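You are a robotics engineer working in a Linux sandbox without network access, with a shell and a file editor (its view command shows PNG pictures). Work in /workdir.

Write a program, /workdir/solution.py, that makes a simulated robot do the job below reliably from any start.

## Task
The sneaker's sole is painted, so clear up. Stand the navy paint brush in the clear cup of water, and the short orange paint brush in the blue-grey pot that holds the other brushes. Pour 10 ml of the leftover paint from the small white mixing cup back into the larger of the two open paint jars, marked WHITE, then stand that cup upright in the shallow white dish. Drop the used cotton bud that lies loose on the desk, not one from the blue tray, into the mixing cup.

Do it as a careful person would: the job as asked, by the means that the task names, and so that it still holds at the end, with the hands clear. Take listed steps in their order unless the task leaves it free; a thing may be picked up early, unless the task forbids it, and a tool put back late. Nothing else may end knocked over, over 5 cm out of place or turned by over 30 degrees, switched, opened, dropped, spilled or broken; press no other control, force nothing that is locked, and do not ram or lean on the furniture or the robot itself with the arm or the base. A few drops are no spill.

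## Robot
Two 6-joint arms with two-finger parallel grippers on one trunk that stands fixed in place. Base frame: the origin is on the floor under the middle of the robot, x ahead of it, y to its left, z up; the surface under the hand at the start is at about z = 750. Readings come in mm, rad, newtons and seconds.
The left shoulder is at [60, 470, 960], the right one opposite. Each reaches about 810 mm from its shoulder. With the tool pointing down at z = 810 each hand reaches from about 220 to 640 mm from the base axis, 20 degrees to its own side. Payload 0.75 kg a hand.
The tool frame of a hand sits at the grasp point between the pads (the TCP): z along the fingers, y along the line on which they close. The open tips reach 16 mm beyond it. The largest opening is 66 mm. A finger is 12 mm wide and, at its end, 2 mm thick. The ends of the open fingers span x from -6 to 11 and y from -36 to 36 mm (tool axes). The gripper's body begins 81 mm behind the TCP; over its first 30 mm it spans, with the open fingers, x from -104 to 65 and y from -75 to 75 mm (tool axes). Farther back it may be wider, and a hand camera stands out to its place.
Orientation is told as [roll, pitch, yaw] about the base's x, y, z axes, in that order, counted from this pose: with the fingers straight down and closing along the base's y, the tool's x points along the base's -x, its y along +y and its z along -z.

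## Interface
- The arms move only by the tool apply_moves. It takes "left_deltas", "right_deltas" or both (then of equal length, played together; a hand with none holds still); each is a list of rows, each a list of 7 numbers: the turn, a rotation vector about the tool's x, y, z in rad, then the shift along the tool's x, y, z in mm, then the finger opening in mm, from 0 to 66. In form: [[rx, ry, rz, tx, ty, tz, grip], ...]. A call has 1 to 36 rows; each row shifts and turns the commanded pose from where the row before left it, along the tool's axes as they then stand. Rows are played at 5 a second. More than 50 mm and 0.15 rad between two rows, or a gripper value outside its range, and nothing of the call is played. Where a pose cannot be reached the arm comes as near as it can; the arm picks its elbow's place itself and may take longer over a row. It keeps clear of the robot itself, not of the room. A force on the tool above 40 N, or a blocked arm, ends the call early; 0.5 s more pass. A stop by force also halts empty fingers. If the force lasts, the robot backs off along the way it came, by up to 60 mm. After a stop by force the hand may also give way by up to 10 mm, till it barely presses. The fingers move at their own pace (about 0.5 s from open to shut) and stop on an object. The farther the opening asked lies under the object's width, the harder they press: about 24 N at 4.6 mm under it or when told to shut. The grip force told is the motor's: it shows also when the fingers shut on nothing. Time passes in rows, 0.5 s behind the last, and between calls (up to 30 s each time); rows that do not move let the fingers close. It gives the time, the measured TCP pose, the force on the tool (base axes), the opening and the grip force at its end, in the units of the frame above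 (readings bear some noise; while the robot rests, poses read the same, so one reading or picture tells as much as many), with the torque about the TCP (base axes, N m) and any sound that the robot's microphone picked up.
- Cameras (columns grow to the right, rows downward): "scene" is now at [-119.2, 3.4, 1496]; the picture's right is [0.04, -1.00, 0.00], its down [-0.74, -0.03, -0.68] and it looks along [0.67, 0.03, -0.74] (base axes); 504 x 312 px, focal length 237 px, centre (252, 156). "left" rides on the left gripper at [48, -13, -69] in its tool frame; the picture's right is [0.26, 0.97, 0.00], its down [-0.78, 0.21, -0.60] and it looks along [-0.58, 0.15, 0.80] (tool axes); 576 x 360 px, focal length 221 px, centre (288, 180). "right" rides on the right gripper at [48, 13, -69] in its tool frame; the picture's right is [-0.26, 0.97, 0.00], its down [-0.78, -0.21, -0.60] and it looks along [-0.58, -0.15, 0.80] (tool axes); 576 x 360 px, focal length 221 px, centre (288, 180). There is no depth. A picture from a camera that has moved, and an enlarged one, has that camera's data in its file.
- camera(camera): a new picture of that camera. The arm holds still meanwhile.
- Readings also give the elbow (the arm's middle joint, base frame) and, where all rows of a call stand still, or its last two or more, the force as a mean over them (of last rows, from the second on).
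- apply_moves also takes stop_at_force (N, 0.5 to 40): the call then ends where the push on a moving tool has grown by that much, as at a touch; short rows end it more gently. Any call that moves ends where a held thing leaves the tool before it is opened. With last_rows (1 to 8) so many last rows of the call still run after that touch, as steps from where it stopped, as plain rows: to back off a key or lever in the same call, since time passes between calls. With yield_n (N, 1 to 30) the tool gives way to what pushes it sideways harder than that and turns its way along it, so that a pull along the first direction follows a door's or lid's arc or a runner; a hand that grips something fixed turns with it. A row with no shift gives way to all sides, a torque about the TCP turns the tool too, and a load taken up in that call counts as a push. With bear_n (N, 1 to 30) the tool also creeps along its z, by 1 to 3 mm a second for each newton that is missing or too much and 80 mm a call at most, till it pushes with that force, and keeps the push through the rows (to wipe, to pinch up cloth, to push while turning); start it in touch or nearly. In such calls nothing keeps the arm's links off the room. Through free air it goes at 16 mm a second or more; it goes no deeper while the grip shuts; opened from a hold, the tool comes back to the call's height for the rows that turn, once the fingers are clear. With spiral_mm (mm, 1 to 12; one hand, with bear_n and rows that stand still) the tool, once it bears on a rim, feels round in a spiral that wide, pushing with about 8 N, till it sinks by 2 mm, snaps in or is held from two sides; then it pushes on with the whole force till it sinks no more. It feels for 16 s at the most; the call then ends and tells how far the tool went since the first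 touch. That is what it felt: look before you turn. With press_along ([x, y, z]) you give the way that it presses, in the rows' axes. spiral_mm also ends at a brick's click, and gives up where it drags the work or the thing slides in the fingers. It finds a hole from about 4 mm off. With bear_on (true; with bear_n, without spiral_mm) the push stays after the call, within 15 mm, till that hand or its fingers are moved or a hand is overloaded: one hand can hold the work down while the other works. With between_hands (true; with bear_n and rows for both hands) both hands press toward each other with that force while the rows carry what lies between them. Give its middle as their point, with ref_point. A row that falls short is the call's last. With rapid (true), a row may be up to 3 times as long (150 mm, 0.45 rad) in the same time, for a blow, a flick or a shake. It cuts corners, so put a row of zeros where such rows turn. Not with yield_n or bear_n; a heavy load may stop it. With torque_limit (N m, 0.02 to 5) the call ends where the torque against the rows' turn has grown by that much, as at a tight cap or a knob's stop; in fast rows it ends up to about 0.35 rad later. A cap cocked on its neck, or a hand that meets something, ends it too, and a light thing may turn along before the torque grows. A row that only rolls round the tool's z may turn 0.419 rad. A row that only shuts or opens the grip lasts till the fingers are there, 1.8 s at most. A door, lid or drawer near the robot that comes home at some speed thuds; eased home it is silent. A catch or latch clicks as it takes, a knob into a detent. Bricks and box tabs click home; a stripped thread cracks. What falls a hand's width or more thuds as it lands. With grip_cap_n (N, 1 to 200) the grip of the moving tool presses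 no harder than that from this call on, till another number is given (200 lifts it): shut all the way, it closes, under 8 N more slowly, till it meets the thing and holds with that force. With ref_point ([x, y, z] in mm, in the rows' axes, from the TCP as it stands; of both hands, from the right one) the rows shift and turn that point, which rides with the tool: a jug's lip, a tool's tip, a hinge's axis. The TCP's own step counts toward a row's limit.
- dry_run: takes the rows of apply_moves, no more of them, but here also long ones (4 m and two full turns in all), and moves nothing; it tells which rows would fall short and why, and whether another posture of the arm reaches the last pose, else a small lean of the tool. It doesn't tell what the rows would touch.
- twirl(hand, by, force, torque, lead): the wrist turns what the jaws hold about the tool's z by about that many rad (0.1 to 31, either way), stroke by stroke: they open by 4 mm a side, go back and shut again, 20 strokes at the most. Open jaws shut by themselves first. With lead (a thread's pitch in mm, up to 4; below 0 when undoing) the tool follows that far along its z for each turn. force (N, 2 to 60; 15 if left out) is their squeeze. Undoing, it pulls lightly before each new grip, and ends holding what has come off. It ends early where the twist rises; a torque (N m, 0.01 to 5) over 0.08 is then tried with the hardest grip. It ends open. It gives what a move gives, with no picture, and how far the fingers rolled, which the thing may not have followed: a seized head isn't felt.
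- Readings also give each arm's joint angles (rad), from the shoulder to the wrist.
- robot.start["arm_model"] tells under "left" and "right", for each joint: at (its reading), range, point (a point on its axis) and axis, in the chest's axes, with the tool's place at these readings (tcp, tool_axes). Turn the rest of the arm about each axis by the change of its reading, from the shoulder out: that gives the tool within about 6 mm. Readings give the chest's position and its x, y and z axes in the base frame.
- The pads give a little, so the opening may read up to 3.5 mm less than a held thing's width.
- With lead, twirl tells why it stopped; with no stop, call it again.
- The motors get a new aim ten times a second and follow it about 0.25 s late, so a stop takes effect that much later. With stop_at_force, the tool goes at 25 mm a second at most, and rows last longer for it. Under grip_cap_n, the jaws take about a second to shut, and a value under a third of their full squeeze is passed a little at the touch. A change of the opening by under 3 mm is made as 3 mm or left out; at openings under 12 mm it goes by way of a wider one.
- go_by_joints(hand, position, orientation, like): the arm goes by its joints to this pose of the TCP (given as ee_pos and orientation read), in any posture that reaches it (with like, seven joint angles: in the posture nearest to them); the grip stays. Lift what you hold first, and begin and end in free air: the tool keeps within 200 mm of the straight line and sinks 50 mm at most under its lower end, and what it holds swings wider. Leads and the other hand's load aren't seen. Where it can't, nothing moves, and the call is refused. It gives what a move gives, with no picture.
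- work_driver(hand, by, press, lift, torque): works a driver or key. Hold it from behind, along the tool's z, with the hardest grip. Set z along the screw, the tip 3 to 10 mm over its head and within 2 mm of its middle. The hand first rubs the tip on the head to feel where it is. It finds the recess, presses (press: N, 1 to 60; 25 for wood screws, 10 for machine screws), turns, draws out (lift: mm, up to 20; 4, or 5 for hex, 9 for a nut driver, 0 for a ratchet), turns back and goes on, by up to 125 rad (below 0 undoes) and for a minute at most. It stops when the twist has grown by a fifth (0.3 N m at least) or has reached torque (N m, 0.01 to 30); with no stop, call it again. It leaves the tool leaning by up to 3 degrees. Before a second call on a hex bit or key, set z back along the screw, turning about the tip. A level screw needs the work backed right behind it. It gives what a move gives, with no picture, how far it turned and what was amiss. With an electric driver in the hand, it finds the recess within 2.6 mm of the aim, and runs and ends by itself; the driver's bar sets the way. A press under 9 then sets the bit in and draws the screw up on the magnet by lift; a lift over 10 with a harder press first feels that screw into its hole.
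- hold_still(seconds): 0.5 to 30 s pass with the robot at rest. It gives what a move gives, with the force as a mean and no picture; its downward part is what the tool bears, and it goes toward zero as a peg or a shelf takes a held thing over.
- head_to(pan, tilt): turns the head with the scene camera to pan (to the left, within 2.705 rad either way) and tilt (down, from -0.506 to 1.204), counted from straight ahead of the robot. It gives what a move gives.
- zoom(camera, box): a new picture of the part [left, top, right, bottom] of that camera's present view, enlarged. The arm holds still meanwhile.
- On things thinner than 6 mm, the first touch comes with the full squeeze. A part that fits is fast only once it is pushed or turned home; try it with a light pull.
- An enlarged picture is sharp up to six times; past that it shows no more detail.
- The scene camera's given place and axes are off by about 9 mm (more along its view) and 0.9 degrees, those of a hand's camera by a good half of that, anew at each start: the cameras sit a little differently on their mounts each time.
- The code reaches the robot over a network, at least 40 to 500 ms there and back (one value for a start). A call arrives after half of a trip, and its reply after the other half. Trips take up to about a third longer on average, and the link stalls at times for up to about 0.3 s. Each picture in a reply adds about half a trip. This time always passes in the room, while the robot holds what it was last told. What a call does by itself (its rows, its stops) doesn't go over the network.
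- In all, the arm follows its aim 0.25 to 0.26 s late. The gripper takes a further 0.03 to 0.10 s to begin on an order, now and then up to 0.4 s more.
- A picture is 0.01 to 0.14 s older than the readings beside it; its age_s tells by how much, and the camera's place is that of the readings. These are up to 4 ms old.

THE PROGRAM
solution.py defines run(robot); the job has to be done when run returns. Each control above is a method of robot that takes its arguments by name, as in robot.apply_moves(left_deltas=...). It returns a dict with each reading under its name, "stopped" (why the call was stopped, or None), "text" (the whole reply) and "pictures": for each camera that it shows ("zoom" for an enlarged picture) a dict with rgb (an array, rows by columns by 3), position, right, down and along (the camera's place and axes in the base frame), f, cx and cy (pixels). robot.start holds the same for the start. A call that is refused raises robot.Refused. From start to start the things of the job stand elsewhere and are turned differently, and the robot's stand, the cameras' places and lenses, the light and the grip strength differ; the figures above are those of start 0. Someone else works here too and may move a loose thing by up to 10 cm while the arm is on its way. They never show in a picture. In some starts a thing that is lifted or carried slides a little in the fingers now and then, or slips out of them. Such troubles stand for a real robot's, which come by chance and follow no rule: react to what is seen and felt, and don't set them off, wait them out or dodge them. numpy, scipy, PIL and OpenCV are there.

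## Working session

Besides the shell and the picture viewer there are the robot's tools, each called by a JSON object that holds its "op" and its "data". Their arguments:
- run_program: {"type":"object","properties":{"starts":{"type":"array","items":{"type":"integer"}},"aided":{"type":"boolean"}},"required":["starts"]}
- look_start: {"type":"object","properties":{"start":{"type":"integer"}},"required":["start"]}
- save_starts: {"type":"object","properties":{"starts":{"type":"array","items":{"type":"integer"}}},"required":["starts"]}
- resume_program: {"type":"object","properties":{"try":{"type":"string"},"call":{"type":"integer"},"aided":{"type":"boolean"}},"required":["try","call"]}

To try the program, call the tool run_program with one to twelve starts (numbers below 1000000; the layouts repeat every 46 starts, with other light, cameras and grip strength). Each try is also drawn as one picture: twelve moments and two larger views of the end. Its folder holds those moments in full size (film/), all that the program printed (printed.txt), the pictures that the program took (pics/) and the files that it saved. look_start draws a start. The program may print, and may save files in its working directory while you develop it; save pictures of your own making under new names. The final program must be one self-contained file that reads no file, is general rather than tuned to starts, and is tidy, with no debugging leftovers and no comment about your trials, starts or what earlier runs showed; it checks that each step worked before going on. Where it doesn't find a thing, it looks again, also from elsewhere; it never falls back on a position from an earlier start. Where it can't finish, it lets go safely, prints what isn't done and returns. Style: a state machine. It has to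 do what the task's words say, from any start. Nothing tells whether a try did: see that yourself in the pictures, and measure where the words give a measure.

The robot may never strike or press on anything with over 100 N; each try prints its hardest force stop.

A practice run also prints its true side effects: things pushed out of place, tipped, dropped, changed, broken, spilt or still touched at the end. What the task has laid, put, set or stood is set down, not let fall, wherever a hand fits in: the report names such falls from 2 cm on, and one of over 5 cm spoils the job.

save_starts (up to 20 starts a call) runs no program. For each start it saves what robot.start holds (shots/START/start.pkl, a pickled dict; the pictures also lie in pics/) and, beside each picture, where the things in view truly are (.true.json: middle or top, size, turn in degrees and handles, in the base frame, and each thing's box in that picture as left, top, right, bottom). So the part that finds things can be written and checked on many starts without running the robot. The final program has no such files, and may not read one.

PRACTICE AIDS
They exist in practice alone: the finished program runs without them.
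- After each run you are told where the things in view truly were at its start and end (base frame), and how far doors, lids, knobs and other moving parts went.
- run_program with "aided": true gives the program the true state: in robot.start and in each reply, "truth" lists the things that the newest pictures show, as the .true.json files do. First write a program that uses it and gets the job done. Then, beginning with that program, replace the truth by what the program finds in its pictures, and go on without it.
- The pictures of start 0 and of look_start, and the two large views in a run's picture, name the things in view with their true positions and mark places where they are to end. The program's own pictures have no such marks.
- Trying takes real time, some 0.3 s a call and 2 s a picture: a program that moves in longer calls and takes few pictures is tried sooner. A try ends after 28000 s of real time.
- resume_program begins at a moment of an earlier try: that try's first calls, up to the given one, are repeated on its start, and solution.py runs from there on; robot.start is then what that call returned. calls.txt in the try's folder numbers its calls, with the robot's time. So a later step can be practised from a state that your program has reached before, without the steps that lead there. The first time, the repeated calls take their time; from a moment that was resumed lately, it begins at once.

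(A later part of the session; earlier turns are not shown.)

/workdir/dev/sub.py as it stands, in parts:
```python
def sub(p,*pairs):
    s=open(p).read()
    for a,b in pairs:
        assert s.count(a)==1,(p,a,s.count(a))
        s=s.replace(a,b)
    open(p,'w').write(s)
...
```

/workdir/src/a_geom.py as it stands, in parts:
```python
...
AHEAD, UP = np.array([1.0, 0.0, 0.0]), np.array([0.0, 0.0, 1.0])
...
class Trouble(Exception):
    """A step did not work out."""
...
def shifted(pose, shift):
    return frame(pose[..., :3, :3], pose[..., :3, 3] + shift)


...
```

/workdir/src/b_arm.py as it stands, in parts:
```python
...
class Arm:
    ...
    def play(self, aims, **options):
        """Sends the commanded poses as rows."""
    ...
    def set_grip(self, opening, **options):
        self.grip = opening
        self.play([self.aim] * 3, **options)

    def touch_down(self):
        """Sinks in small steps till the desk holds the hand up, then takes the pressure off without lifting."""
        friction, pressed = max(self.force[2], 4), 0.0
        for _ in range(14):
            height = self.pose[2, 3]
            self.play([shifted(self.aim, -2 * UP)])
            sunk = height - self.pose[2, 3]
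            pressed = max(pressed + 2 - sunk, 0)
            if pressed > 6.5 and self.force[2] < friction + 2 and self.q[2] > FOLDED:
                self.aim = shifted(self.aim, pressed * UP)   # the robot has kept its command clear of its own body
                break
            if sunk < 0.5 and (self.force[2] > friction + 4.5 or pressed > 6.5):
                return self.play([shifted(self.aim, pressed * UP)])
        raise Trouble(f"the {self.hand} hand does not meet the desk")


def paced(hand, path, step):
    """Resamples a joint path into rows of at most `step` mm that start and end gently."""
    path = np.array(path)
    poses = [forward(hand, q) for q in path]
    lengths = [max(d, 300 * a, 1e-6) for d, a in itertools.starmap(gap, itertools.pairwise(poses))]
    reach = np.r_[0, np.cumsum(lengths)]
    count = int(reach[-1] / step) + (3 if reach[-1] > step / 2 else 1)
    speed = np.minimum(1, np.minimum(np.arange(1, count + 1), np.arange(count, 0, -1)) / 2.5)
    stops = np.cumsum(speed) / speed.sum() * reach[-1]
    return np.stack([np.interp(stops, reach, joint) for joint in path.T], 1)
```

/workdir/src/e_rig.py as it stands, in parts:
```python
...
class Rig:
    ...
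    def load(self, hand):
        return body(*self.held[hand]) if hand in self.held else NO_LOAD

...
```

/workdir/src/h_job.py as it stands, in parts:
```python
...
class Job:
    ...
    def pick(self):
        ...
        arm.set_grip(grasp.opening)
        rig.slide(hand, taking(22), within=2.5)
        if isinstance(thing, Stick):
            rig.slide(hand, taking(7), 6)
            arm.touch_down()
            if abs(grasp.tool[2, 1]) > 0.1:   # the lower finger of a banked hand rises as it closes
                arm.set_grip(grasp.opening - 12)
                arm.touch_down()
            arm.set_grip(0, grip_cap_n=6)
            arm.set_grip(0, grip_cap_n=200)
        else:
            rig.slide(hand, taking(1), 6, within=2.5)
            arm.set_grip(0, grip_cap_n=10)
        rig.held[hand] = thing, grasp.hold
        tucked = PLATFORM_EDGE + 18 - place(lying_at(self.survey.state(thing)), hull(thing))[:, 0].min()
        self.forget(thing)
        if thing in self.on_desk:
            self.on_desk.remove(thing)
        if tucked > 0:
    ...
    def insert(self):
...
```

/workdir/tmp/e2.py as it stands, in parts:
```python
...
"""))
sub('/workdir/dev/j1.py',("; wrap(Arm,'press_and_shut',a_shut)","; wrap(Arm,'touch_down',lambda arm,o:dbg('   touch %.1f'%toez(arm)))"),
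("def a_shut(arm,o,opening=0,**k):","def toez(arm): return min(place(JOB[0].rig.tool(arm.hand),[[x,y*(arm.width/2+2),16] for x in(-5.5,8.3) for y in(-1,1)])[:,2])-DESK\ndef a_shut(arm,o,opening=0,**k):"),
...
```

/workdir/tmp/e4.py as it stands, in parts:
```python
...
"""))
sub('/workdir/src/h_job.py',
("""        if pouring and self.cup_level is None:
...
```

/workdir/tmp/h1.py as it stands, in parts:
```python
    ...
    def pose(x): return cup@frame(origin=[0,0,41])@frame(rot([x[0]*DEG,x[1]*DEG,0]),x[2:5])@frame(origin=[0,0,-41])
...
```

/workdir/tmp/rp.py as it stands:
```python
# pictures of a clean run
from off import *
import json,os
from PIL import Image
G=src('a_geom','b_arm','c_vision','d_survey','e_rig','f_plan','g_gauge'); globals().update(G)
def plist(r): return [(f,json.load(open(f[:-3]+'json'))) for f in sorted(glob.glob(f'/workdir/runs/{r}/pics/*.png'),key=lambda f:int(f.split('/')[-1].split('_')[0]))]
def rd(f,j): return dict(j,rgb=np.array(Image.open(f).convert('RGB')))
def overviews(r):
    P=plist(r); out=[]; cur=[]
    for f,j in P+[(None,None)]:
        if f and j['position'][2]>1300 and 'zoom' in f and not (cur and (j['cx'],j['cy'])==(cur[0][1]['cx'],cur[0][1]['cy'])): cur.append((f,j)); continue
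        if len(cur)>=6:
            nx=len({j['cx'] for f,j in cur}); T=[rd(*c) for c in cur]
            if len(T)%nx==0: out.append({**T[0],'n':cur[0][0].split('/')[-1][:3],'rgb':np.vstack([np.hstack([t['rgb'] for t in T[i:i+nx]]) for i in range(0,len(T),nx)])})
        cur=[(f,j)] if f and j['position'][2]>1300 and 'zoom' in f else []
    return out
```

```bash
cd /workdir && cat > tmp/t19.py <<'EOF'
from rp import *
import sys,glob,os
np.set_printoptions(suppress=True,linewidth=220)
rows=[]
for r in sorted(glob.glob('/workdir/runs/0[23]*_start*')):
    if not os.path.exists(r+'/log.pkl') or os.path.basename(r)<'028': continue
    L=pickle.load(open(f'{r}/log.pkl','rb'))
    for i,(n,k,o) in enumerate(L):
        if n=='apply_moves' and k.get('grip_cap_n')==6:
            h='left' if 'left_deltas' in k else 'right'
            p=L[i-1][2]; o2=L[i+1][2]
            q=np.delete(o[h+'_joint angles'],2)
            nx=[x[2] for x in L[i+2:i+7] if x[0]=='apply_moves']
            rows.append((o[h+'_grip_width'],os.path.basename(r),i,p[h+'_grip_width'],p[h+'_contact_force'][2],o[h+'_contact_force'][2],o2[h+'_grip_width'],o2[h+'_contact_force'][2],bool(o2['stopped']),round(q[2],2),round(o2[h+'_ee_pos'][2]-p[h+'_ee_pos'][2],1),nx[-1][h+'_grip_width']))
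print(len(rows))
for x in sorted(rows,reverse=True)[:70]: print(*x)
import collections
print(collections.Counter(round(x[0]) for x in rows))
EOF
./py tmp/t19.py
```

```text
118
26.0 036_start101 126 26.6 15.8 8.9 0.0 12.9 False 2.55 0.1 66.0
25.7 036_start147 124 26.7 11.5 11.0 5.4 0.3 True 2.54 0.2 27.0
24.8 037_start97 127 27.2 10.8 11.1 4.8 7.7 False 2.36 0.3 4.8
23.5 037_start94 179 26.8 7.7 8.6 5.5 7.4 False 1.96 0.2 5.5
23.0 037_start94 126 27.5 13.3 16.2 4.5 12.3 False 2.51 -0.2 4.5
22.7 037_start100 191 24.3 9.1 7.9 5.1 8.5 False 2.0 0.0 5.0
22.5 037_start102 122 25.0 14.4 16.9 4.7 14.3 False 2.51 -0.1 4.5
22.3 037_start193 148 24.8 19.3 21.6 5.8 2.2 True 2.55 0.1 23.8
20.4 037_start95 198 27.0 15.5 12.1 4.6 11.5 False 2.31 -0.1 4.6
19.6 037_start95 150 27.2 11.4 11.9 8.0 -1.1 True 2.28 0.0 26.8
18.4 037_start95 174 27.4 11.3 15.2 5.6 -0.3 True 2.25 -0.1 26.6
15.3 030_start46 169 27.0 7.6 9.9 4.9 5.5 False 1.14 0.0 4.8
14.3 037_start92 174 26.9 4.4 7.4 5.0 4.8 False 1.07 -0.2 5.0
13.6 037_start95 125 24.2 10.6 14.7 7.6 -1.7 True 2.26 0.0 23.6
13.6 029_start68 162 24.5 7.1 9.5 5.1 7.0 False 1.74 0.2 5.1
13.0 035_start101 242 27.1 7.0 11.2 5.2 7.1 False 1.14 -0.1 5.0
12.2 036_start55 121 26.9 11.0 7.6 4.6 7.2 False 2.54 0.1 4.6
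11.8 035_start101 352 24.8 5.9 6.3 3.8 6.7 False 1.07 0.0 3.8
10.3 028_start58 291 29.6 7.0 7.2 0.0 6.3 False 0.6 1.6 65.7
6.4 035_start77 121 23.6 7.5 6.2 5.8 2.3 False 2.65 0.1 5.8
6.2 036_start53 207 14.4 8.1 3.8 5.9 5.8 False 2.08 0.1 5.9
6.2 035_start77 196 26.1 6.7 6.6 5.6 5.9 False 1.65 -0.3 5.6
6.1 037_start145 192 14.0 5.9 3.7 5.4 4.4 False 2.09 0.1 5.6
6.1 037_start103 165 25.0 6.6 5.7 5.4 5.3 False 1.13 0.0 5.4
6.1 035_start52 177 26.6 7.5 6.3 5.8 6.5 False 1.46 -0.1 5.8
6.1 028_start58 180 24.3 8.2 6.3 5.3 6.3 False 1.75 0.0 5.3
6.0 037_start95 241 24.4 6.3 6.6 6.0 5.7 False 1.03 0.4 6.0
6.0 035_start101 171 15.2 -4.4 -4.6 4.8 0.3 False 2.75 0.4 66.0
6.0 030_start59 126 24.5 8.8 7.1 5.5 7.9 False 2.16 0.0 5.2
6.0 029_start64 159 23.6 6.6 5.6 5.5 6.7 False 1.0 -0.2 5.5
5.9 036_start53 242 26.5 7.0 4.7 5.9 3.5 False 2.33 0.2 5.9
5.8 037_start193 215 25.9 6.7 4.1 5.4 5.4 False 1.15 0.2 5.4
5.8 037_start145 223 27.2 9.4 7.7 5.8 4.9 False 2.33 0.0 5.8
5.8 035_start77 227 23.6 10.0 4.4 5.2 5.6 False 1.86 -0.1 5.2
5.8 035_start52 214 14.8 6.7 3.3 5.0 5.8 False 2.05 -0.3 5.0
5.8 029_start62 167 27.4 6.4 6.8 5.8 8.2 False 1.21 0.1 5.8
5.8 029_start62 126 23.8 10.3 6.7 5.4 6.9 False 2.58 0.0 5.4
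5.8 029_start59 161 27.2 10.8 5.6 5.0 4.7 False 2.44 0.2 5.0
5.7 037_start98 139 27.6 8.9 10.5 5.2 8.2 False 2.09 0.0 4.9
5.7 029_start64 191 23.6 8.2 5.4 5.2 7.4 False 1.62 0.0 5.1
5.7 029_start58 175 27.0 5.0 3.2 4.9 3.0 False 2.14 0.0 4.9
5.6 037_start97 170 27.2 8.8 8.0 5.0 6.4 False 0.96 -0.1 5.0
5.6 036_start147 213 27.5 7.4 7.7 4.9 6.8 False 1.15 -0.1 4.9
5.6 036_start101 193 27.5 5.2 3.6 5.0 4.9 False 1.12 -0.5 5.0
5.6 035_start63 170 26.7 6.5 5.8 4.9 5.9 False 1.8 0.3 4.9
5.6 029_start64 121 24.0 7.0 6.7 5.6 5.5 False 1.25 0.0 5.5
5.5 037_start98 180 24.2 8.6 7.5 5.2 8.1 False 1.67 -0.1 5.2
5.5 037_start96 165 26.6 3.6 3.6 5.5 3.5 False 2.37 0.1 5.5
5.5 037_start93 159 26.3 9.0 4.7 4.9 6.2 False 1.99 -0.5 4.9
5.5 037_start93 121 23.7 10.0 5.4 5.5 7.1 False 2.12 0.1 5.5
5.5 037_start102 164 26.0 9.7 6.3 4.9 5.5 False 2.06 0.0 4.8
5.5 036_start55 163 26.7 5.4 4.7 5.1 4.7 False 1.03 -0.2 5.1
5.5 036_start53 156 24.6 -12.5 -2.8 4.7 -2.7 False 2.51 0.9 4.7
5.5 035_start59 160 27.0 11.4 6.1 5.0 7.5 False 2.44 0.1 5.0
5.5 030_start69 165 27.7 10.2 7.3 5.3 7.9 False 1.68 0.0 5.1
5.5 030_start63 168 27.6 5.3 3.3 4.9 3.4 False 1.8 0.0 4.9
5.5 030_start63 125 26.0 14.8 11.3 5.5 10.1 False 2.44 0.4 5.5
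5.5 030_start59 185 28.0 10.4 6.2 5.0 7.1 False 2.44 0.0 5.0
5.5 029_start65 172 14.4 7.9 5.4 4.8 4.0 False 2.3 0.3 4.8
5.4 037_start193 174 13.0 14.2 6.5 5.0 5.9 False 2.62 -0.3 5.0
5.4 037_start100 161 24.2 7.5 8.0 5.0 6.8 False 2.44 0.0 0.0
5.4 037_start100 122 27.0 7.2 7.9 5.0 7.0 False 1.99 0.0 5.0
5.4 035_start52 125 24.8 11.4 6.7 4.7 5.3 False 2.24 0.0 4.7
5.4 029_start68 121 26.9 6.1 2.3 5.4 1.9 False 2.54 0.2 5.4
5.3 037_start92 130 23.0 6.3 4.3 5.0 3.6 False 2.3 0.4 5.0
5.3 037_start103 125 23.8 6.4 7.1 4.6 5.7 False 1.81 0.1 4.6
5.3 036_start101 152 27.2 7.5 5.1 4.8 6.9 False 2.65 0.0 4.8
5.3 035_start77 157 26.3 6.1 4.0 4.6 4.9 False 1.65 0.3 4.6
5.3 030_start69 122 27.9 11.9 7.1 4.8 8.2 False 2.34 0.0 4.8
5.3 029_start58 120 23.9 7.4 6.0 4.9 5.1 False 2.13 -0.1 4.9
Counter({6: 40, 4: 33, 5: 23, 14: 3, 0: 2, 12: 2, 26: 2, 23: 2, 22: 2, 20: 2, 10: 1, 15: 1, 1: 1, 13: 1, 24: 1, 18: 1, 25: 1})
```

```bash
cd /workdir && cat dev/sub.py && cat > tmp/e1.py <<'EOF'
import sys; sys.path.insert(0,'/workdir/dev')
from sub import sub
sub('/workdir/src/b_arm.py',('''        raise Trouble(f"the {self.hand} hand does not meet the desk")
''','''        raise Trouble(f"the {self.hand} hand does not meet the desk")

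    def pinch(self):
        """Shuts the fingers on a stick on the desk: gently at first, and easing off for as long as their tips drag."""
        height = self.pose[2, 3]
        self.set_grip(0, grip_cap_n=6)
        for _ in range(4):
            if self.width < 9 or self.pose[2, 3] > height + 0.6:
                break
            self.play([shifted(self.aim, 1.2 * UP)] * 3)
        self.set_grip(0, grip_cap_n=200)
'''))
sub('/workdir/src/h_job.py',('''            arm.set_grip(0, grip_cap_n=6)
            arm.set_grip(0, grip_cap_n=200)
''','''            arm.pinch()
'''))
EOF
./py tmp/e1.py && ./mk dev/rec.py dev/j1.py && ./py tmp/lint.py; awk 'length>120' src/*.py; ./py tmp/sheet2.py 037_start92 037_start93 037_start94 037_start95 037_start96 037_start97
```

```text
def sub(p,*pairs):
    s=open(p).read()
    for a,b in pairs:
        assert s.count(a)==1,(p,a,s.count(a))
        s=s.replace(a,b)
    open(p,'w').write(s)
def between(p,a,b,new):
    s=open(p).read(); i=s.index(a); j=s.index(b,i); open(p,'w').write(s[:i]+new+s[j:])
once: ['__getattr__']
unused top: []
unused a_pic {'o'}
unused a_over {'o'}
unused a_watch {'th'}
unused a_shut {'o'}
attr never read ['__name__']
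undefined set()
```

View /workdir/tmp/a.png

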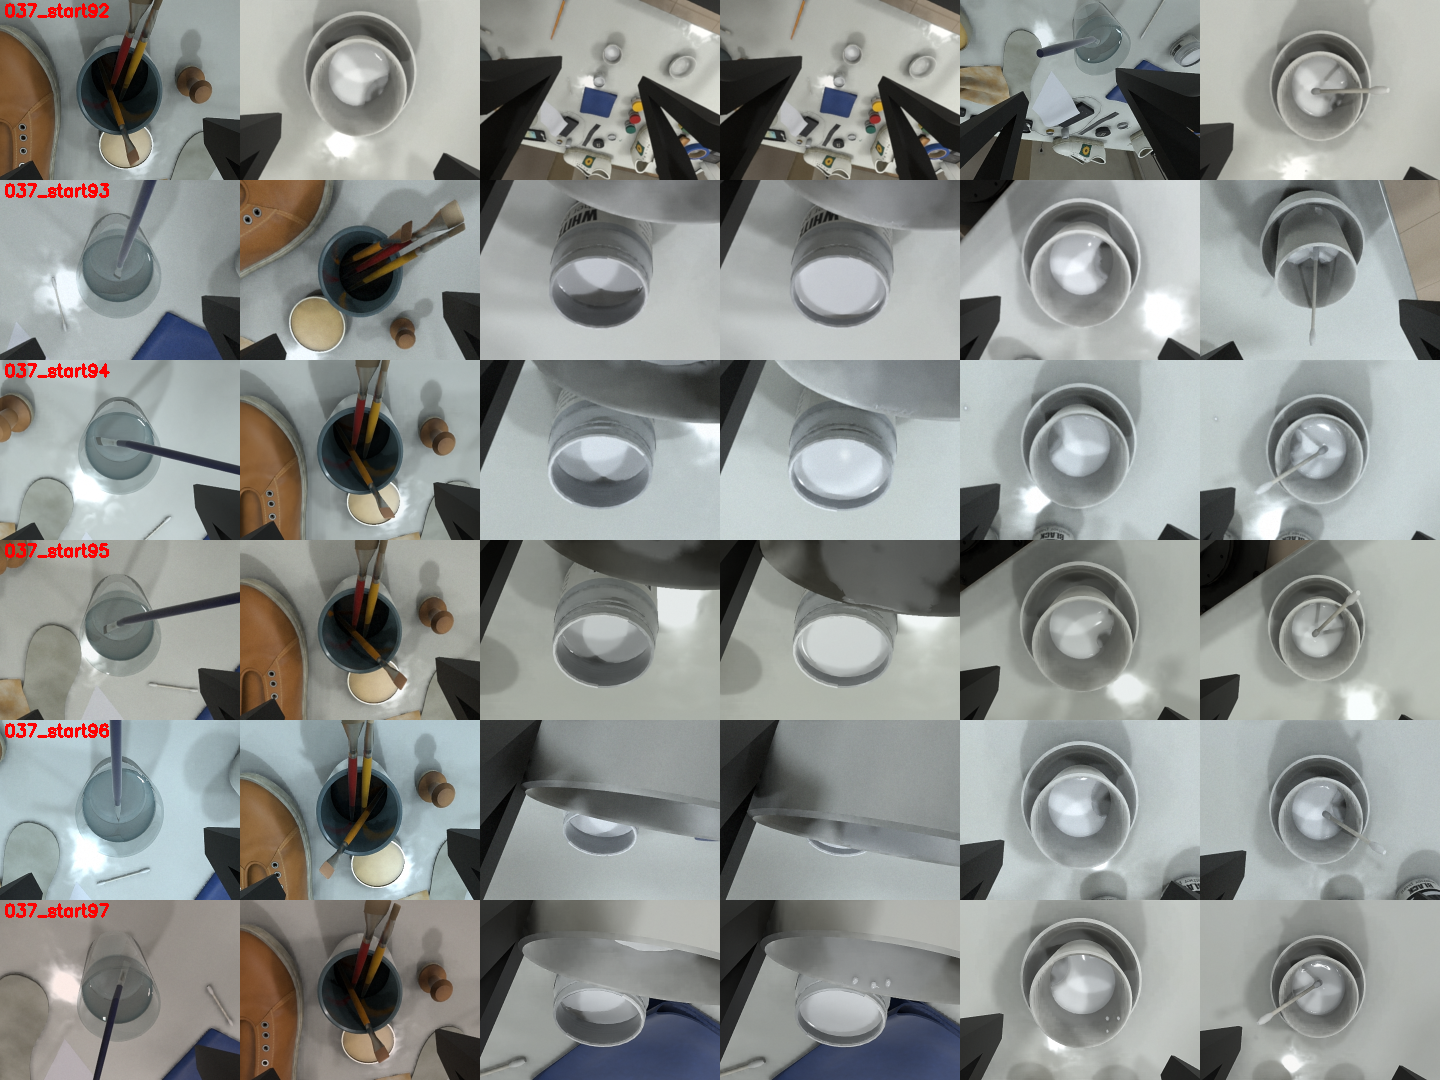

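{"op": "run_program", "data": {"starts": [95,193,147,101,97,94], "aided": true}}

```text
start 95: the program ran to its end; ended at 498 s after 337 calls; force stops 0; side effects: none; picture: runs/038_start95/film.png
truly, at the start (base frame, mm): navy paint brush middle [281.0, -258.0, 753.0], turned -51.0 degrees; rinsing cup middle [500.0, -85.0, 793.0], turned -92.0 degrees; short orange paint brush middle [260.0, -68.0, 753.0], turned 58.0 degrees; brush pot middle [505.0, -275.0, 800.0], turned 180.0 degrees; mixing cup middle [355.0, 145.0, 773.0], turned -161.0 degrees; white paint jar middle [402.0, 233.0, 771.0], turned -129.0 degrees; white paint dish middle [255.0, 275.0, 764.0], turned 121.0 degrees; cotton bud middle [565.0, 29.0, 752.0], turned 105.0 degrees; yellow jar cap middle [484.0, 296.0, 789.0], turned -90.0 degrees; yellow paint jar middle [484.0, 296.0, 771.0], turned -90.0 degrees; black jar cap middle [486.0, 372.0, 789.0], turned -90.0 degrees; red jar cap middle [547.0, 316.0, 789.0], turned -90.0 degrees; black paint jar middle [486.0, 372.0, 771.0], turned -90.0 degrees; folded cleaning cloth middle [555.0, 160.0, 753.0], its own corners [[617.0, 230.0, 751.0], [610.0, 230.0, 753.0], [611.0, 226.0, 754.0], [615.0, 223.0, 756.0]], 27% lying open; red paint jar middle [547.0, 316.0, 771.0], turned -90.0 degrees; yellow paint brush middle [484.0, -269.0, 837.0], turned -178.0 degrees
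truly, at the end (base frame, mm): navy paint brush middle [477.0, -63.0, 842.0], turned -50.0 degrees; rinsing cup middle [500.0, -85.0, 793.0], turned -92.0 degrees; brush pot middle [505.0, -275.0, 800.0], turned 180.0 degrees; mixing cup middle [254.0, 277.0, 780.0], turned 49.0 degrees; white paint jar middle [402.0, 233.0, 771.0], turned -129.0 degrees; white paint dish middle [255.0, 275.0, 764.0], turned 121.0 degrees; cotton bud middle [248.0, 285.0, 793.0], turned 123.0 degrees; black jar cap middle [486.0, 372.0, 789.0], turned -90.0 degrees; black paint jar middle [486.0, 372.0, 771.0], turned -90.0 degrees; yellow jar cap middle [484.0, 296.0, 789.0], turned -90.0 degrees; sponge middle [520.0, 580.0, 766.0]; yellow paint jar middle [484.0, 296.0, 771.0], turned -90.0 degrees; kitchen scale tare button middle [504.0, -655.0, 769.0], slid to -0.0 (shut 0.0, open 2.0); red jar cap middle [547.0, 316.0, 789.0], turned -90.0 degrees; small spray bottle middle [530.0, 720.0, 862.0], turned -150.0 degrees; red paint jar middle [547.0, 316.0, 771.0], turned -90.0 degrees
truly, parts that move: small spray bottle trigger turns from 0 (shut) to 20 (open) degrees: -0 at the start, -0 to -0 on the way, -0 at the end; kitchen scale tare button slides from 0 (shut) to 2 (open) mm: -0 at the start, -0 to -0 on the way, -0 at the end; middle desk drawer slides from 0 (shut) to 220 (open) mm: 0 at the start, 0 to 0 on the way, 0 at the end; right desk drawer slides from 0 (shut) to 220 (open) mm: 0 at the start, 0 to 0 on the way, 0 at the end
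by its level the jar has got 9.3 ml

start 193: the program ran to its end; ended at 466 s after 300 calls; force stops 0; side effects: none; picture: runs/038_start193/film.png
truly, at the start (base frame, mm): navy paint brush middle [282.0, -379.0, 753.0], turned 40.0 degrees; rinsing cup middle [446.0, -163.0, 793.0], turned 180.0 degrees; short orange paint brush middle [242.0, -5.0, 753.0], turned 0.0 degrees; brush pot middle [455.0, -325.0, 800.0], turned 180.0 degrees; mixing cup middle [250.0, -107.0, 773.0], turned 168.0 degrees; white paint jar middle [401.0, 167.0, 771.0], turned 108.0 degrees; white paint dish middle [241.0, 124.0, 764.0], turned 115.0 degrees; cotton bud middle [459.0, -72.0, 752.0], turned 145.0 degrees; red paint brush middle [434.0, -332.0, 838.0], turned 179.0 degrees; yellow paint brush middle [434.0, -319.0, 837.0], turned -178.0 degrees; wax dauber middle [442.0, -242.0, 785.0], turned 180.0 degrees; yellow jar cap middle [434.0, 246.0, 789.0], turned -90.0 degrees; yellow paint jar middle [434.0, 246.0, 771.0], turned -90.0 degrees; folded cleaning cloth middle [505.0, 110.0, 753.0], its own corners [[567.0, 180.0, 751.0], [560.0, 180.0, 753.0], [561.0, 176.0, 754.0], [565.0, 173.0, 756.0]], 27% lying open; open wax tin middle [540.0, -295.0, 760.0], turned 180.0 degrees; red jar cap middle [497.0, 266.0, 789.0], turned -90.0 degrees
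truly, at the end (base frame, mm): navy paint brush middle [472.0, -180.0, 842.0], turned 146.0 degrees; rinsing cup middle [446.0, -163.0, 793.0], turned 180.0 degrees; short orange paint brush middle [472.0, -325.0, 822.0], turned 54.0 degrees; brush pot middle [455.0, -325.0, 800.0], turned 180.0 degrees; mixing cup middle [242.0, 123.0, 780.0], turned 153.0 degrees; white paint jar middle [401.0, 167.0, 771.0], turned 108.0 degrees; white paint dish middle [241.0, 124.0, 764.0], turned 114.0 degrees; cotton bud middle [237.0, 142.0, 800.0], turned 106.0 degrees; black jar cap middle [436.0, 322.0, 789.0], turned -90.0 degrees; sponge middle [470.0, 530.0, 766.0]; small spray bottle middle [480.0, 670.0, 862.0], turned -150.0 degrees; black paint jar middle [436.0, 322.0, 771.0], turned -90.0 degrees; yellow jar cap middle [434.0, 246.0, 789.0], turned -90.0 degrees; wax dauber middle [442.0, -242.0, 785.0], turned 180.0 degrees; red jar cap middle [497.0, 266.0, 789.0], turned -90.0 degrees; yellow paint jar middle [434.0, 246.0, 771.0], turned -90.0 degrees
truly, parts that move: kitchen scale tare button slides from 0 (shut) to 2 (open) mm: -0 at the start, -0 to -0 on the way, -0 at the end
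by its level the jar has got 10.1 ml

start 147: the program ran to its end; ended at 522 s after 322 calls; force stops 0; side effects: none; picture: runs/038_start147/film.png
truly, at the start (base frame, mm): navy paint brush middle [282.0, -379.0, 753.0], turned 40.0 degrees; rinsing cup middle [446.0, -163.0, 793.0], turned 180.0 degrees; short orange paint brush middle [242.0, -5.0, 753.0], turned 0.0 degrees; brush pot middle [455.0, -325.0, 800.0], turned 180.0 degrees; mixing cup middle [250.0, -107.0, 773.0], turned 168.0 degrees; white paint jar middle [401.0, 167.0, 771.0], turned 108.0 degrees; white paint dish middle [241.0, 124.0, 764.0], turned 115.0 degrees; cotton bud middle [459.0, -72.0, 752.0], turned 145.0 degrees; folded cleaning cloth middle [505.0, 110.0, 753.0], its own corners [[567.0, 180.0, 751.0], [560.0, 180.0, 753.0], [561.0, 176.0, 754.0], [565.0, 173.0, 756.0]], 27% lying open; yellow jar cap middle [434.0, 246.0, 789.0], turned -90.0 degrees; yellow paint jar middle [434.0, 246.0, 771.0], turned -90.0 degrees; red paint brush middle [434.0, -332.0, 838.0], turned 179.0 degrees; yellow paint brush middle [434.0, -319.0, 837.0], turned -178.0 degrees; red jar cap middle [497.0, 266.0, 789.0], turned -90.0 degrees; wax dauber middle [442.0, -242.0, 785.0], turned 180.0 degrees; red paint jar middle [497.0, 266.0, 771.0], turned -90.0 degrees
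truly, at the end (base frame, mm): navy paint brush middle [474.0, -178.0, 842.0], turned 149.0 degrees; rinsing cup middle [446.0, -163.0, 793.0], turned 180.0 degrees; short orange paint brush middle [472.0, -328.0, 822.0], turned -66.0 degrees; brush pot middle [455.0, -325.0, 800.0], turned 180.0 degrees; mixing cup middle [287.0, 156.0, 780.0], turned 2.0 degrees; white paint jar middle [401.0, 167.0, 771.0], turned 108.0 degrees; white paint dish middle [285.0, 159.0, 764.0], turned 116.0 degrees; cotton bud middle [294.0, 173.0, 800.0], turned 64.0 degrees; yellow paint brush middle [434.0, -320.0, 837.0], turned -177.0 degrees; black jar cap middle [436.0, 322.0, 789.0], turned -90.0 degrees; sponge middle [470.0, 530.0, 766.0]; small spray bottle middle [480.0, 670.0, 862.0], turned -150.0 degrees; black paint jar middle [436.0, 322.0, 771.0], turned -90.0 degrees; yellow jar cap middle [434.0, 246.0, 789.0], turned -90.0 degrees; wax dauber middle [442.0, -242.0, 785.0], turned 180.0 degrees; red jar cap middle [497.0, 266.0, 789.0], turned -90.0 degrees
by its level the jar has got 10.4 ml

start 101: the program ran to its end; ended at 480 s after 310 calls; force stops 0; side effects: none; picture: runs/038_start101/film.png
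truly, at the start (base frame, mm): navy paint brush middle [282.0, -379.0, 753.0], turned 40.0 degrees; rinsing cup middle [446.0, -163.0, 793.0], turned 180.0 degrees; short orange paint brush middle [242.0, -5.0, 753.0], turned 0.0 degrees; brush pot middle [455.0, -325.0, 800.0], turned 180.0 degrees; mixing cup middle [250.0, -107.0, 773.0], turned 168.0 degrees; white paint jar middle [401.0, 167.0, 771.0], turned 108.0 degrees; white paint dish middle [241.0, 124.0, 764.0], turned 115.0 degrees; cotton bud middle [459.0, -72.0, 752.0], turned 145.0 degrees; red paint brush middle [434.0, -332.0, 838.0], turned 179.0 degrees; yellow paint brush middle [434.0, -319.0, 837.0], turned -178.0 degrees; wax dauber middle [442.0, -242.0, 785.0], turned 180.0 degrees; yellow jar cap middle [434.0, 246.0, 789.0], turned -90.0 degrees; folded cleaning cloth middle [505.0, 110.0, 753.0], its own corners [[567.0, 180.0, 751.0], [560.0, 180.0, 753.0], [561.0, 176.0, 754.0], [565.0, 173.0, 756.0]], 27% lying open; open wax tin middle [540.0, -295.0, 760.0], turned 180.0 degrees; yellow paint jar middle [434.0, 246.0, 771.0], turned -90.0 degrees; brown sneaker middle [579.0, -435.0, 801.0], turned -176.0 degrees
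truly, at the end (base frame, mm): navy paint brush middle [474.0, -178.0, 842.0], turned 150.0 degrees; rinsing cup middle [446.0, -163.0, 793.0], turned 180.0 degrees; brush pot middle [455.0, -325.0, 800.0], turned 180.0 degrees; mixing cup middle [238.0, 125.0, 780.0], turned 156.0 degrees; white paint jar middle [401.0, 167.0, 771.0], turned 108.0 degrees; white paint dish middle [241.0, 124.0, 764.0], turned 115.0 degrees; cotton bud middle [234.0, 144.0, 799.0], turned 92.0 degrees; red paint brush middle [434.0, -331.0, 837.0], turned 178.0 degrees; black jar cap middle [436.0, 322.0, 789.0], turned -90.0 degrees; sponge middle [470.0, 530.0, 766.0]; small spray bottle middle [480.0, 670.0, 862.0], turned -150.0 degrees; black paint jar middle [436.0, 322.0, 771.0], turned -90.0 degrees; yellow jar cap middle [434.0, 246.0, 789.0], turned -90.0 degrees; red jar cap middle [497.0, 266.0, 789.0], turned -90.0 degrees; yellow paint jar middle [434.0, 246.0, 771.0], turned -90.0 degrees; wax dauber middle [442.0, -242.0, 785.0], turned 180.0 degrees
truly, parts that move: small spray bottle trigger turns from 0 (shut) to 20 (open) degrees: -0 at the start, -0 to -0 on the way, -0 at the end
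by its level the jar has got 10.3 ml

start 97: the program ran to its end; ended at 507 s after 331 calls; force stops 0; side effects: none; picture: runs/038_start97/film.png
truly, at the start (base frame, mm): navy paint brush middle [371.0, -282.0, 753.0], turned -1.0 degrees; rinsing cup middle [488.0, -12.0, 793.0], turned 92.0 degrees; short orange paint brush middle [372.0, -69.0, 753.0], turned 85.0 degrees; brush pot middle [505.0, -225.0, 800.0], turned 180.0 degrees; mixing cup middle [252.0, 189.0, 773.0], turned -177.0 degrees; white paint jar middle [454.0, 267.0, 771.0], turned -124.0 degrees; white paint dish middle [360.0, 398.0, 764.0], turned 71.0 degrees; cotton bud middle [466.0, 126.0, 752.0], turned -107.0 degrees; yellow jar cap middle [484.0, 346.0, 789.0], turned -90.0 degrees; black jar cap middle [486.0, 422.0, 789.0], turned -90.0 degrees; yellow paint jar middle [484.0, 346.0, 771.0], turned -90.0 degrees; red jar cap middle [547.0, 366.0, 789.0], turned -90.0 degrees; wax dauber middle [492.0, -142.0, 785.0], turned 180.0 degrees; black paint jar middle [486.0, 422.0, 771.0], turned -90.0 degrees; red paint jar middle [547.0, 366.0, 771.0], turned -90.0 degrees; green jar cap middle [610.0, 378.0, 789.0], turned -90.0 degrees
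truly, at the end (base frame, mm): navy paint brush middle [519.0, -15.0, 842.0], turned 176.0 degrees; rinsing cup middle [488.0, -12.0, 793.0], turned 92.0 degrees; short orange paint brush middle [522.0, -224.0, 822.0], turned 61.0 degrees; brush pot middle [505.0, -225.0, 800.0], turned 180.0 degrees; mixing cup middle [357.0, 400.0, 780.0], turned -108.0 degrees; white paint jar middle [454.0, 267.0, 771.0], turned -124.0 degrees; white paint dish middle [360.0, 398.0, 764.0], turned 71.0 degrees; cotton bud middle [357.0, 390.0, 792.0], turned 106.0 degrees; black jar cap middle [486.0, 422.0, 789.0], turned -90.0 degrees; yellow jar cap middle [484.0, 346.0, 789.0], turned -90.0 degrees; black paint jar middle [486.0, 422.0, 771.0], turned -90.0 degrees; yellow paint jar middle [484.0, 346.0, 771.0], turned -90.0 degrees; red paint brush middle [484.0, -232.0, 837.0], turned 179.0 degrees; kitchen scale tare button middle [504.0, -605.0, 769.0], slid to -0.0 (shut 0.0, open 2.0); red jar cap middle [547.0, 366.0, 789.0], turned -90.0 degrees; yellow paint brush middle [484.0, -219.0, 837.0], turned -178.0 degrees
truly, parts that move: kitchen scale tare button slides from 0 (shut) to 2 (open) mm: -0 at the start, -0 to -0 on the way, -0 at the end; middle desk drawer slides from 0 (shut) to 220 (open) mm: 0 at the start, 0 to 0 on the way, 0 at the end; left desk drawer slides from 0 (shut) to 220 (open) mm: 0 at the start, 0 to 0 on the way, 0 at the end
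by its level the jar has got 9.8 ml

start 94: the program ran to its end; ended at 542 s after 348 calls; force stops 0; side effects: none; picture: runs/038_start94/film.png
truly, at the start (base frame, mm): navy paint brush middle [303.0, -379.0, 753.0], turned -15.0 degrees; rinsing cup middle [457.0, -94.0, 793.0], turned 133.0 degrees; short orange paint brush middle [324.0, -217.0, 753.0], turned -22.0 degrees; brush pot middle [505.0, -275.0, 800.0], turned 180.0 degrees; mixing cup middle [335.0, 107.0, 773.0], turned 68.0 degrees; white paint jar middle [318.0, 179.0, 771.0], turned -171.0 degrees; white paint dish middle [328.0, 353.0, 764.0], turned -180.0 degrees; red paint brush middle [485.0, -282.0, 838.0], turned 179.0 degrees; yellow paint brush middle [484.0, -269.0, 837.0], turned -178.0 degrees; wax dauber middle [492.0, -192.0, 785.0], turned 180.0 degrees; yellow jar cap middle [484.0, 296.0, 789.0], turned -90.0 degrees; yellow paint jar middle [484.0, 296.0, 771.0], turned -90.0 degrees; folded cleaning cloth middle [555.0, 160.0, 753.0], its own corners [[617.0, 230.0, 751.0], [610.0, 230.0, 753.0], [611.0, 226.0, 754.0], [615.0, 223.0, 756.0]], 27% lying open; red jar cap middle [547.0, 316.0, 789.0], turned -90.0 degrees; black jar cap middle [486.0, 372.0, 789.0], turned -90.0 degrees; red paint jar middle [547.0, 316.0, 771.0], turned -90.0 degrees
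truly, at the end (base frame, mm): navy paint brush middle [435.0, -70.0, 844.0], turned -48.0 degrees; rinsing cup middle [457.0, -94.0, 793.0], turned 133.0 degrees; short orange paint brush middle [522.0, -275.0, 822.0], turned 57.0 degrees; brush pot middle [505.0, -275.0, 800.0], turned 180.0 degrees; mixing cup middle [329.0, 352.0, 780.0], turned 55.0 degrees; white paint jar middle [318.0, 179.0, 771.0], turned -171.0 degrees; white paint dish middle [328.0, 353.0, 764.0], turned 180.0 degrees; cotton bud middle [329.0, 337.0, 795.0], turned 90.0 degrees; black jar cap middle [486.0, 372.0, 789.0], turned -90.0 degrees; black paint jar middle [486.0, 372.0, 771.0], turned -90.0 degrees; yellow jar cap middle [484.0, 296.0, 789.0], turned -90.0 degrees; sponge middle [520.0, 580.0, 766.0]; yellow paint jar middle [484.0, 296.0, 771.0], turned -90.0 degrees; red jar cap middle [547.0, 316.0, 789.0], turned -90.0 degrees; kitchen scale tare button middle [504.0, -655.0, 769.0], slid to -0.0 (shut 0.0, open 2.0); small spray bottle middle [530.0, 720.0, 862.0], turned -150.0 degrees
truly, parts that move: kitchen scale tare button slides from 0 (shut) to 2 (open) mm: -0 at the start, -0 to -0 on the way, -0 at the end; middle desk drawer slides from 0 (shut) to 220 (open) mm: 0 at the start, 0 to 0 on the way, 0 at the end; right desk drawer slides from 0 (shut) to 220 (open) mm: 0 at the start, 0 to 0 on the way, 0 at the end
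by its level the jar has got 9.8 ml
trouble: the cotton bud does not show where it was expected
```

```bash
cd /workdir && ./py tmp/t19.py | grep 038_ ; ./py tmp/sheet2.py 038_start95 038_start193 038_start147 038_start101 038_start97 038_start94; cat src/g_gauge.py
```

```text
25.2 038_start147 126 27.0 13.3 14.5 15.5 1.9 False 2.55 0.1 4.4
23.9 038_start101 126 26.2 16.4 14.1 23.8 3.6 False 2.55 0.3 4.6
21.0 038_start94 168 27.0 8.9 11.6 21.0 9.8 False 1.96 0.0 5.5
19.0 038_start101 282 24.8 6.0 6.6 19.0 4.9 False 1.03 0.0 3.8
13.6 038_start95 125 27.2 10.9 10.5 4.8 4.5 False 2.27 0.3 4.8
6.1 038_start193 160 25.6 6.1 5.7 6.1 5.7 False 1.13 -0.2 5.0
6.0 038_start97 176 27.2 5.3 5.7 6.0 5.1 False 0.98 0.1 5.8
6.0 038_start95 171 24.0 7.5 6.0 6.0 5.8 False 1.01 0.1 6.0
5.8 038_start97 130 27.2 2.2 2.2 5.2 2.1 False 2.32 0.2 5.0
5.8 038_start101 170 27.6 6.9 5.2 5.2 3.5 False 1.11 0.1 5.2
5.6 038_start147 184 27.4 5.3 6.1 4.9 5.2 False 1.03 0.0 4.9
# ---------------------------------------------------------------------------- close measurements

def contour(thing, eye):
    """Points on the edges that a stick or the cup shows to an eye, and the edges' directions; all in its own frame."""
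    if isinstance(thing, Stick):
        along = np.linspace(thing.tail + 1, thing.neck - 1, 50)
        across = unit(np.cross(AHEAD, eye - thing.axis(0)))
        side, ends = across * thing.widths(along)[:, None] / 2, thing.axis([thing.tail, thing.neck]).repeat(6, 0)
        return (np.vstack([thing.axis(along) + side, thing.axis(along) - side, ends]),
                np.repeat([AHEAD, across], [2 * len(along), len(ends)], 0))
    foot, taper = 21.1, 0.13
    graze = np.arccos((foot + taper * eye[2]) / np.hypot(*eye[:2]))
    circle, near = heading(np.arange(48) * np.pi / 24), heading(bearing(eye) + np.linspace(-0.9, 0.9, 24) * graze)
    sides = np.repeat(heading(bearing(eye) + np.array([graze, -graze])), 16, 0)
    heights = np.tile(np.linspace(3, 42, 16), 2)[:, None]
    return (np.vstack([thing.bore[-1][1] * circle + thing.height * UP, thing.girth * circle + thing.height * UP,
                       foot * near, (foot + taper * heights) * sides + heights * UP]),
            np.vstack([np.cross(UP, np.vstack([circle, circle, near])), taper * sides + UP]))


def fit_hold(views, thing, hold):
    """How clearly pictures that are posed in the tool frame show a held thing, and at which pose."""
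    contours = [contour(thing, place(np.linalg.inv(hold), view.pose[:3, 3])) for view in views]
    contours = [place(hold, np.stack([own, own + 0.2 * tangents])) for own, tangents in contours]
    scale, spread = np.r_[[1.5 * DEG] * 3, 1, 1, 1], np.array([2, 4, 2, 5, 2, 5])

    def evidence(changes, fields):
        """The votes of the edges and their weights, which are less where an edge points at the camera."""
        axes, votes, weights = rot(changes[:, :3] * scale[:3]).transpose(0, 2, 1), [], []
        for view, points, field in zip(views, contours, fields):
            (pixels, ahead), (depth, _) = view.project(points[:, None] @ axes + changes[:, None, 3:])
            seen = sample(view.clear, pixels, order=0, mode="constant") * (depth > 15)
            votes.append(edge_votes(field, pixels, ahead))
            weights.append(seen * np.minimum(1, np.linalg.norm(ahead - pixels, axis=-1) * depth / view.f / 0.17))
        return np.hstack(votes), np.hstack(weights)

    def score(changes, fields):
        votes, weights = evidence(changes, fields)
        surprise = np.log1p((changes / spread) ** 2) @ [3, 1, 3, 1, 3, 1]
        return ((votes - 0.15) * weights).mean(1) - 0.012 * surprise

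    edges = [edge_field(view.log, 0.06) * view.clear for view in views]
    fields = [[blurred(field, blur) for field in edges] for blur in (3, 2, 1)]
    trials = np.column_stack(combinations(0, np.arange(-24, 25, 2), 0, np.arange(-12, 13, 3), 0, np.arange(-12, 13, 3)))
    change = best_climb(score, trials * 1.0, fields, (1.0, 0.5, 0.15), 3)[1]
    votes, weights = evidence(change[None], fields[-1])
    return (votes * weights).sum() / (weights.sum() + 3), frame(rot(change[:3] * scale[:3]), change[3:]) @ hold


def leaning_sticks(view, desk, vessel, thing, end):
    """How clearly a picture that is posed in a vessel's frame shows sticks of this kind which lean in it
    with that end down, and the balls round each; best first."""
    (floor, narrow), (rim, wide) = vessel.bore[0], vessel.bore[-1]
    top, across, share = combinations(np.arange(0, 360, 3) * DEG, np.arange(-80, 81, 8) * DEG, (1.0, 0.6))
    feet = (floor + 2) * UP - (share * (narrow - 3))[:, None] * heading(top + across)
    ways = unit(rim * UP + (wide - thing.level) * heading(top) - feet)
    along = np.linspace(thing.tail, thing.neck, 30)
    points = feet[:, None] + (thing.length / 2 - end * along)[:, None] * ways[:, None]
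    pixels, depth = view.project(points)
    scale, ahead = view.f / depth, view.project(points + ways[:, None])[0] - pixels + 1e-9
    image = cv2.GaussianBlur(view.channel(thing.colour), (0, 0), thing.thick / 8 * np.median(scale))
    side = unit(ahead)[..., ::-1] * [1, -1] * ((thing.widths(along) / 2 + 2) * scale)[..., None]
    ridge = sample(image, pixels) - np.maximum(sample(image, pixels + side), sample(image, pixels - side))
    votes = np.tanh(ridge.clip(0) / clear_contrast(thing))
    votes *= HAS_COLOUR[thing.colour](*(sample(view.log[..., k], pixels) - desk[k] for k in range(3)))
    seen = view.sees(points) & (points[..., 2] > 0.55 * rim) & through_opening(view, points, rim * UP, wide - 2)
    weights = seen * np.linalg.norm(ahead, axis=-1) / scale
    scores, found = (votes * weights).sum(1) / (weights.sum(1) + 2) - 0.15 * (1 - share), []
    for index in np.argsort(-scores)[:300]:
        if all(np.linalg.norm(pixels[index, 15] - pixels[other, 15]) > 9 * scale[index, 15] for other in found):
            found.append(index)
    return [(scores[index], rod(feet[index], feet[index] + thing.length * ways[index], 5)) for index in found[:3]]


def through_opening(view, points, middle, radius):
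    """Whether the camera sees these points above a round opening, or through it."""
    sight = view.pose[:3, 3] - points
    at_rim = points + sight * (middle[2] - points[..., 2:]) / sight[..., 2:]
    return (points[..., 2] > middle[2]) | (np.linalg.norm(at_rim - middle, axis=-1) < radius)


def paint_height(views, vessel):
    """The height at which the paint meets a vessel's wall, from pictures that are posed in the vessel's frame."""
    (rim, wide), around = vessel.bore[-1], heading(np.arange(120) * 3 * DEG)
    heights, scores = np.arange(vessel.bore[0][0] - 8, rim - 3, 0.1), 0
    weights = [1.01 - unit(view.pose[:3, 3] - rim * UP)[2] ** 2 for view in views]   # from above, heights look alike
    for view, weight in zip(views, weights):
        gray = cv2.GaussianBlur(view.log.mean(2), (0, 0), 0.7)

        def brighter_inside(points):
            inner, outer = (sample(gray, view.project(points + way * around)[0]) for way in (-0.2, 0.2))
            return np.tanh((inner - outer) / 0.04) * view.sees(points)

        x, y, less = combinations(np.arange(-2, 2.1, 0.2), np.arange(-2, 2.1, 0.2), (0.1, 0.35))
        middles = np.column_stack([x, y, np.full(len(x), rim)])
        middle = middles[brighter_inside(middles[:, None] + (wide - less)[:, None, None] * around).sum(1).argmin()]
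        radii = vessel.inner_radius(heights) + np.array([[-0.3], [0], [0.3]])
        points = middle + np.outer(heights - rim, UP)[:, None] + radii[..., None, None] * around
        scores += weight * (brighter_inside(points) * through_opening(view, points, middle, wide - 0.7)).mean(2).max(0)
    scores = gaussian_filter1d(scores / sum(weights), 1.5)
    if scores.max() < 0.08:
        raise Trouble(f"the paint's edge in the {vessel.name} does not show")
    return heights[scores.argmax()]
```

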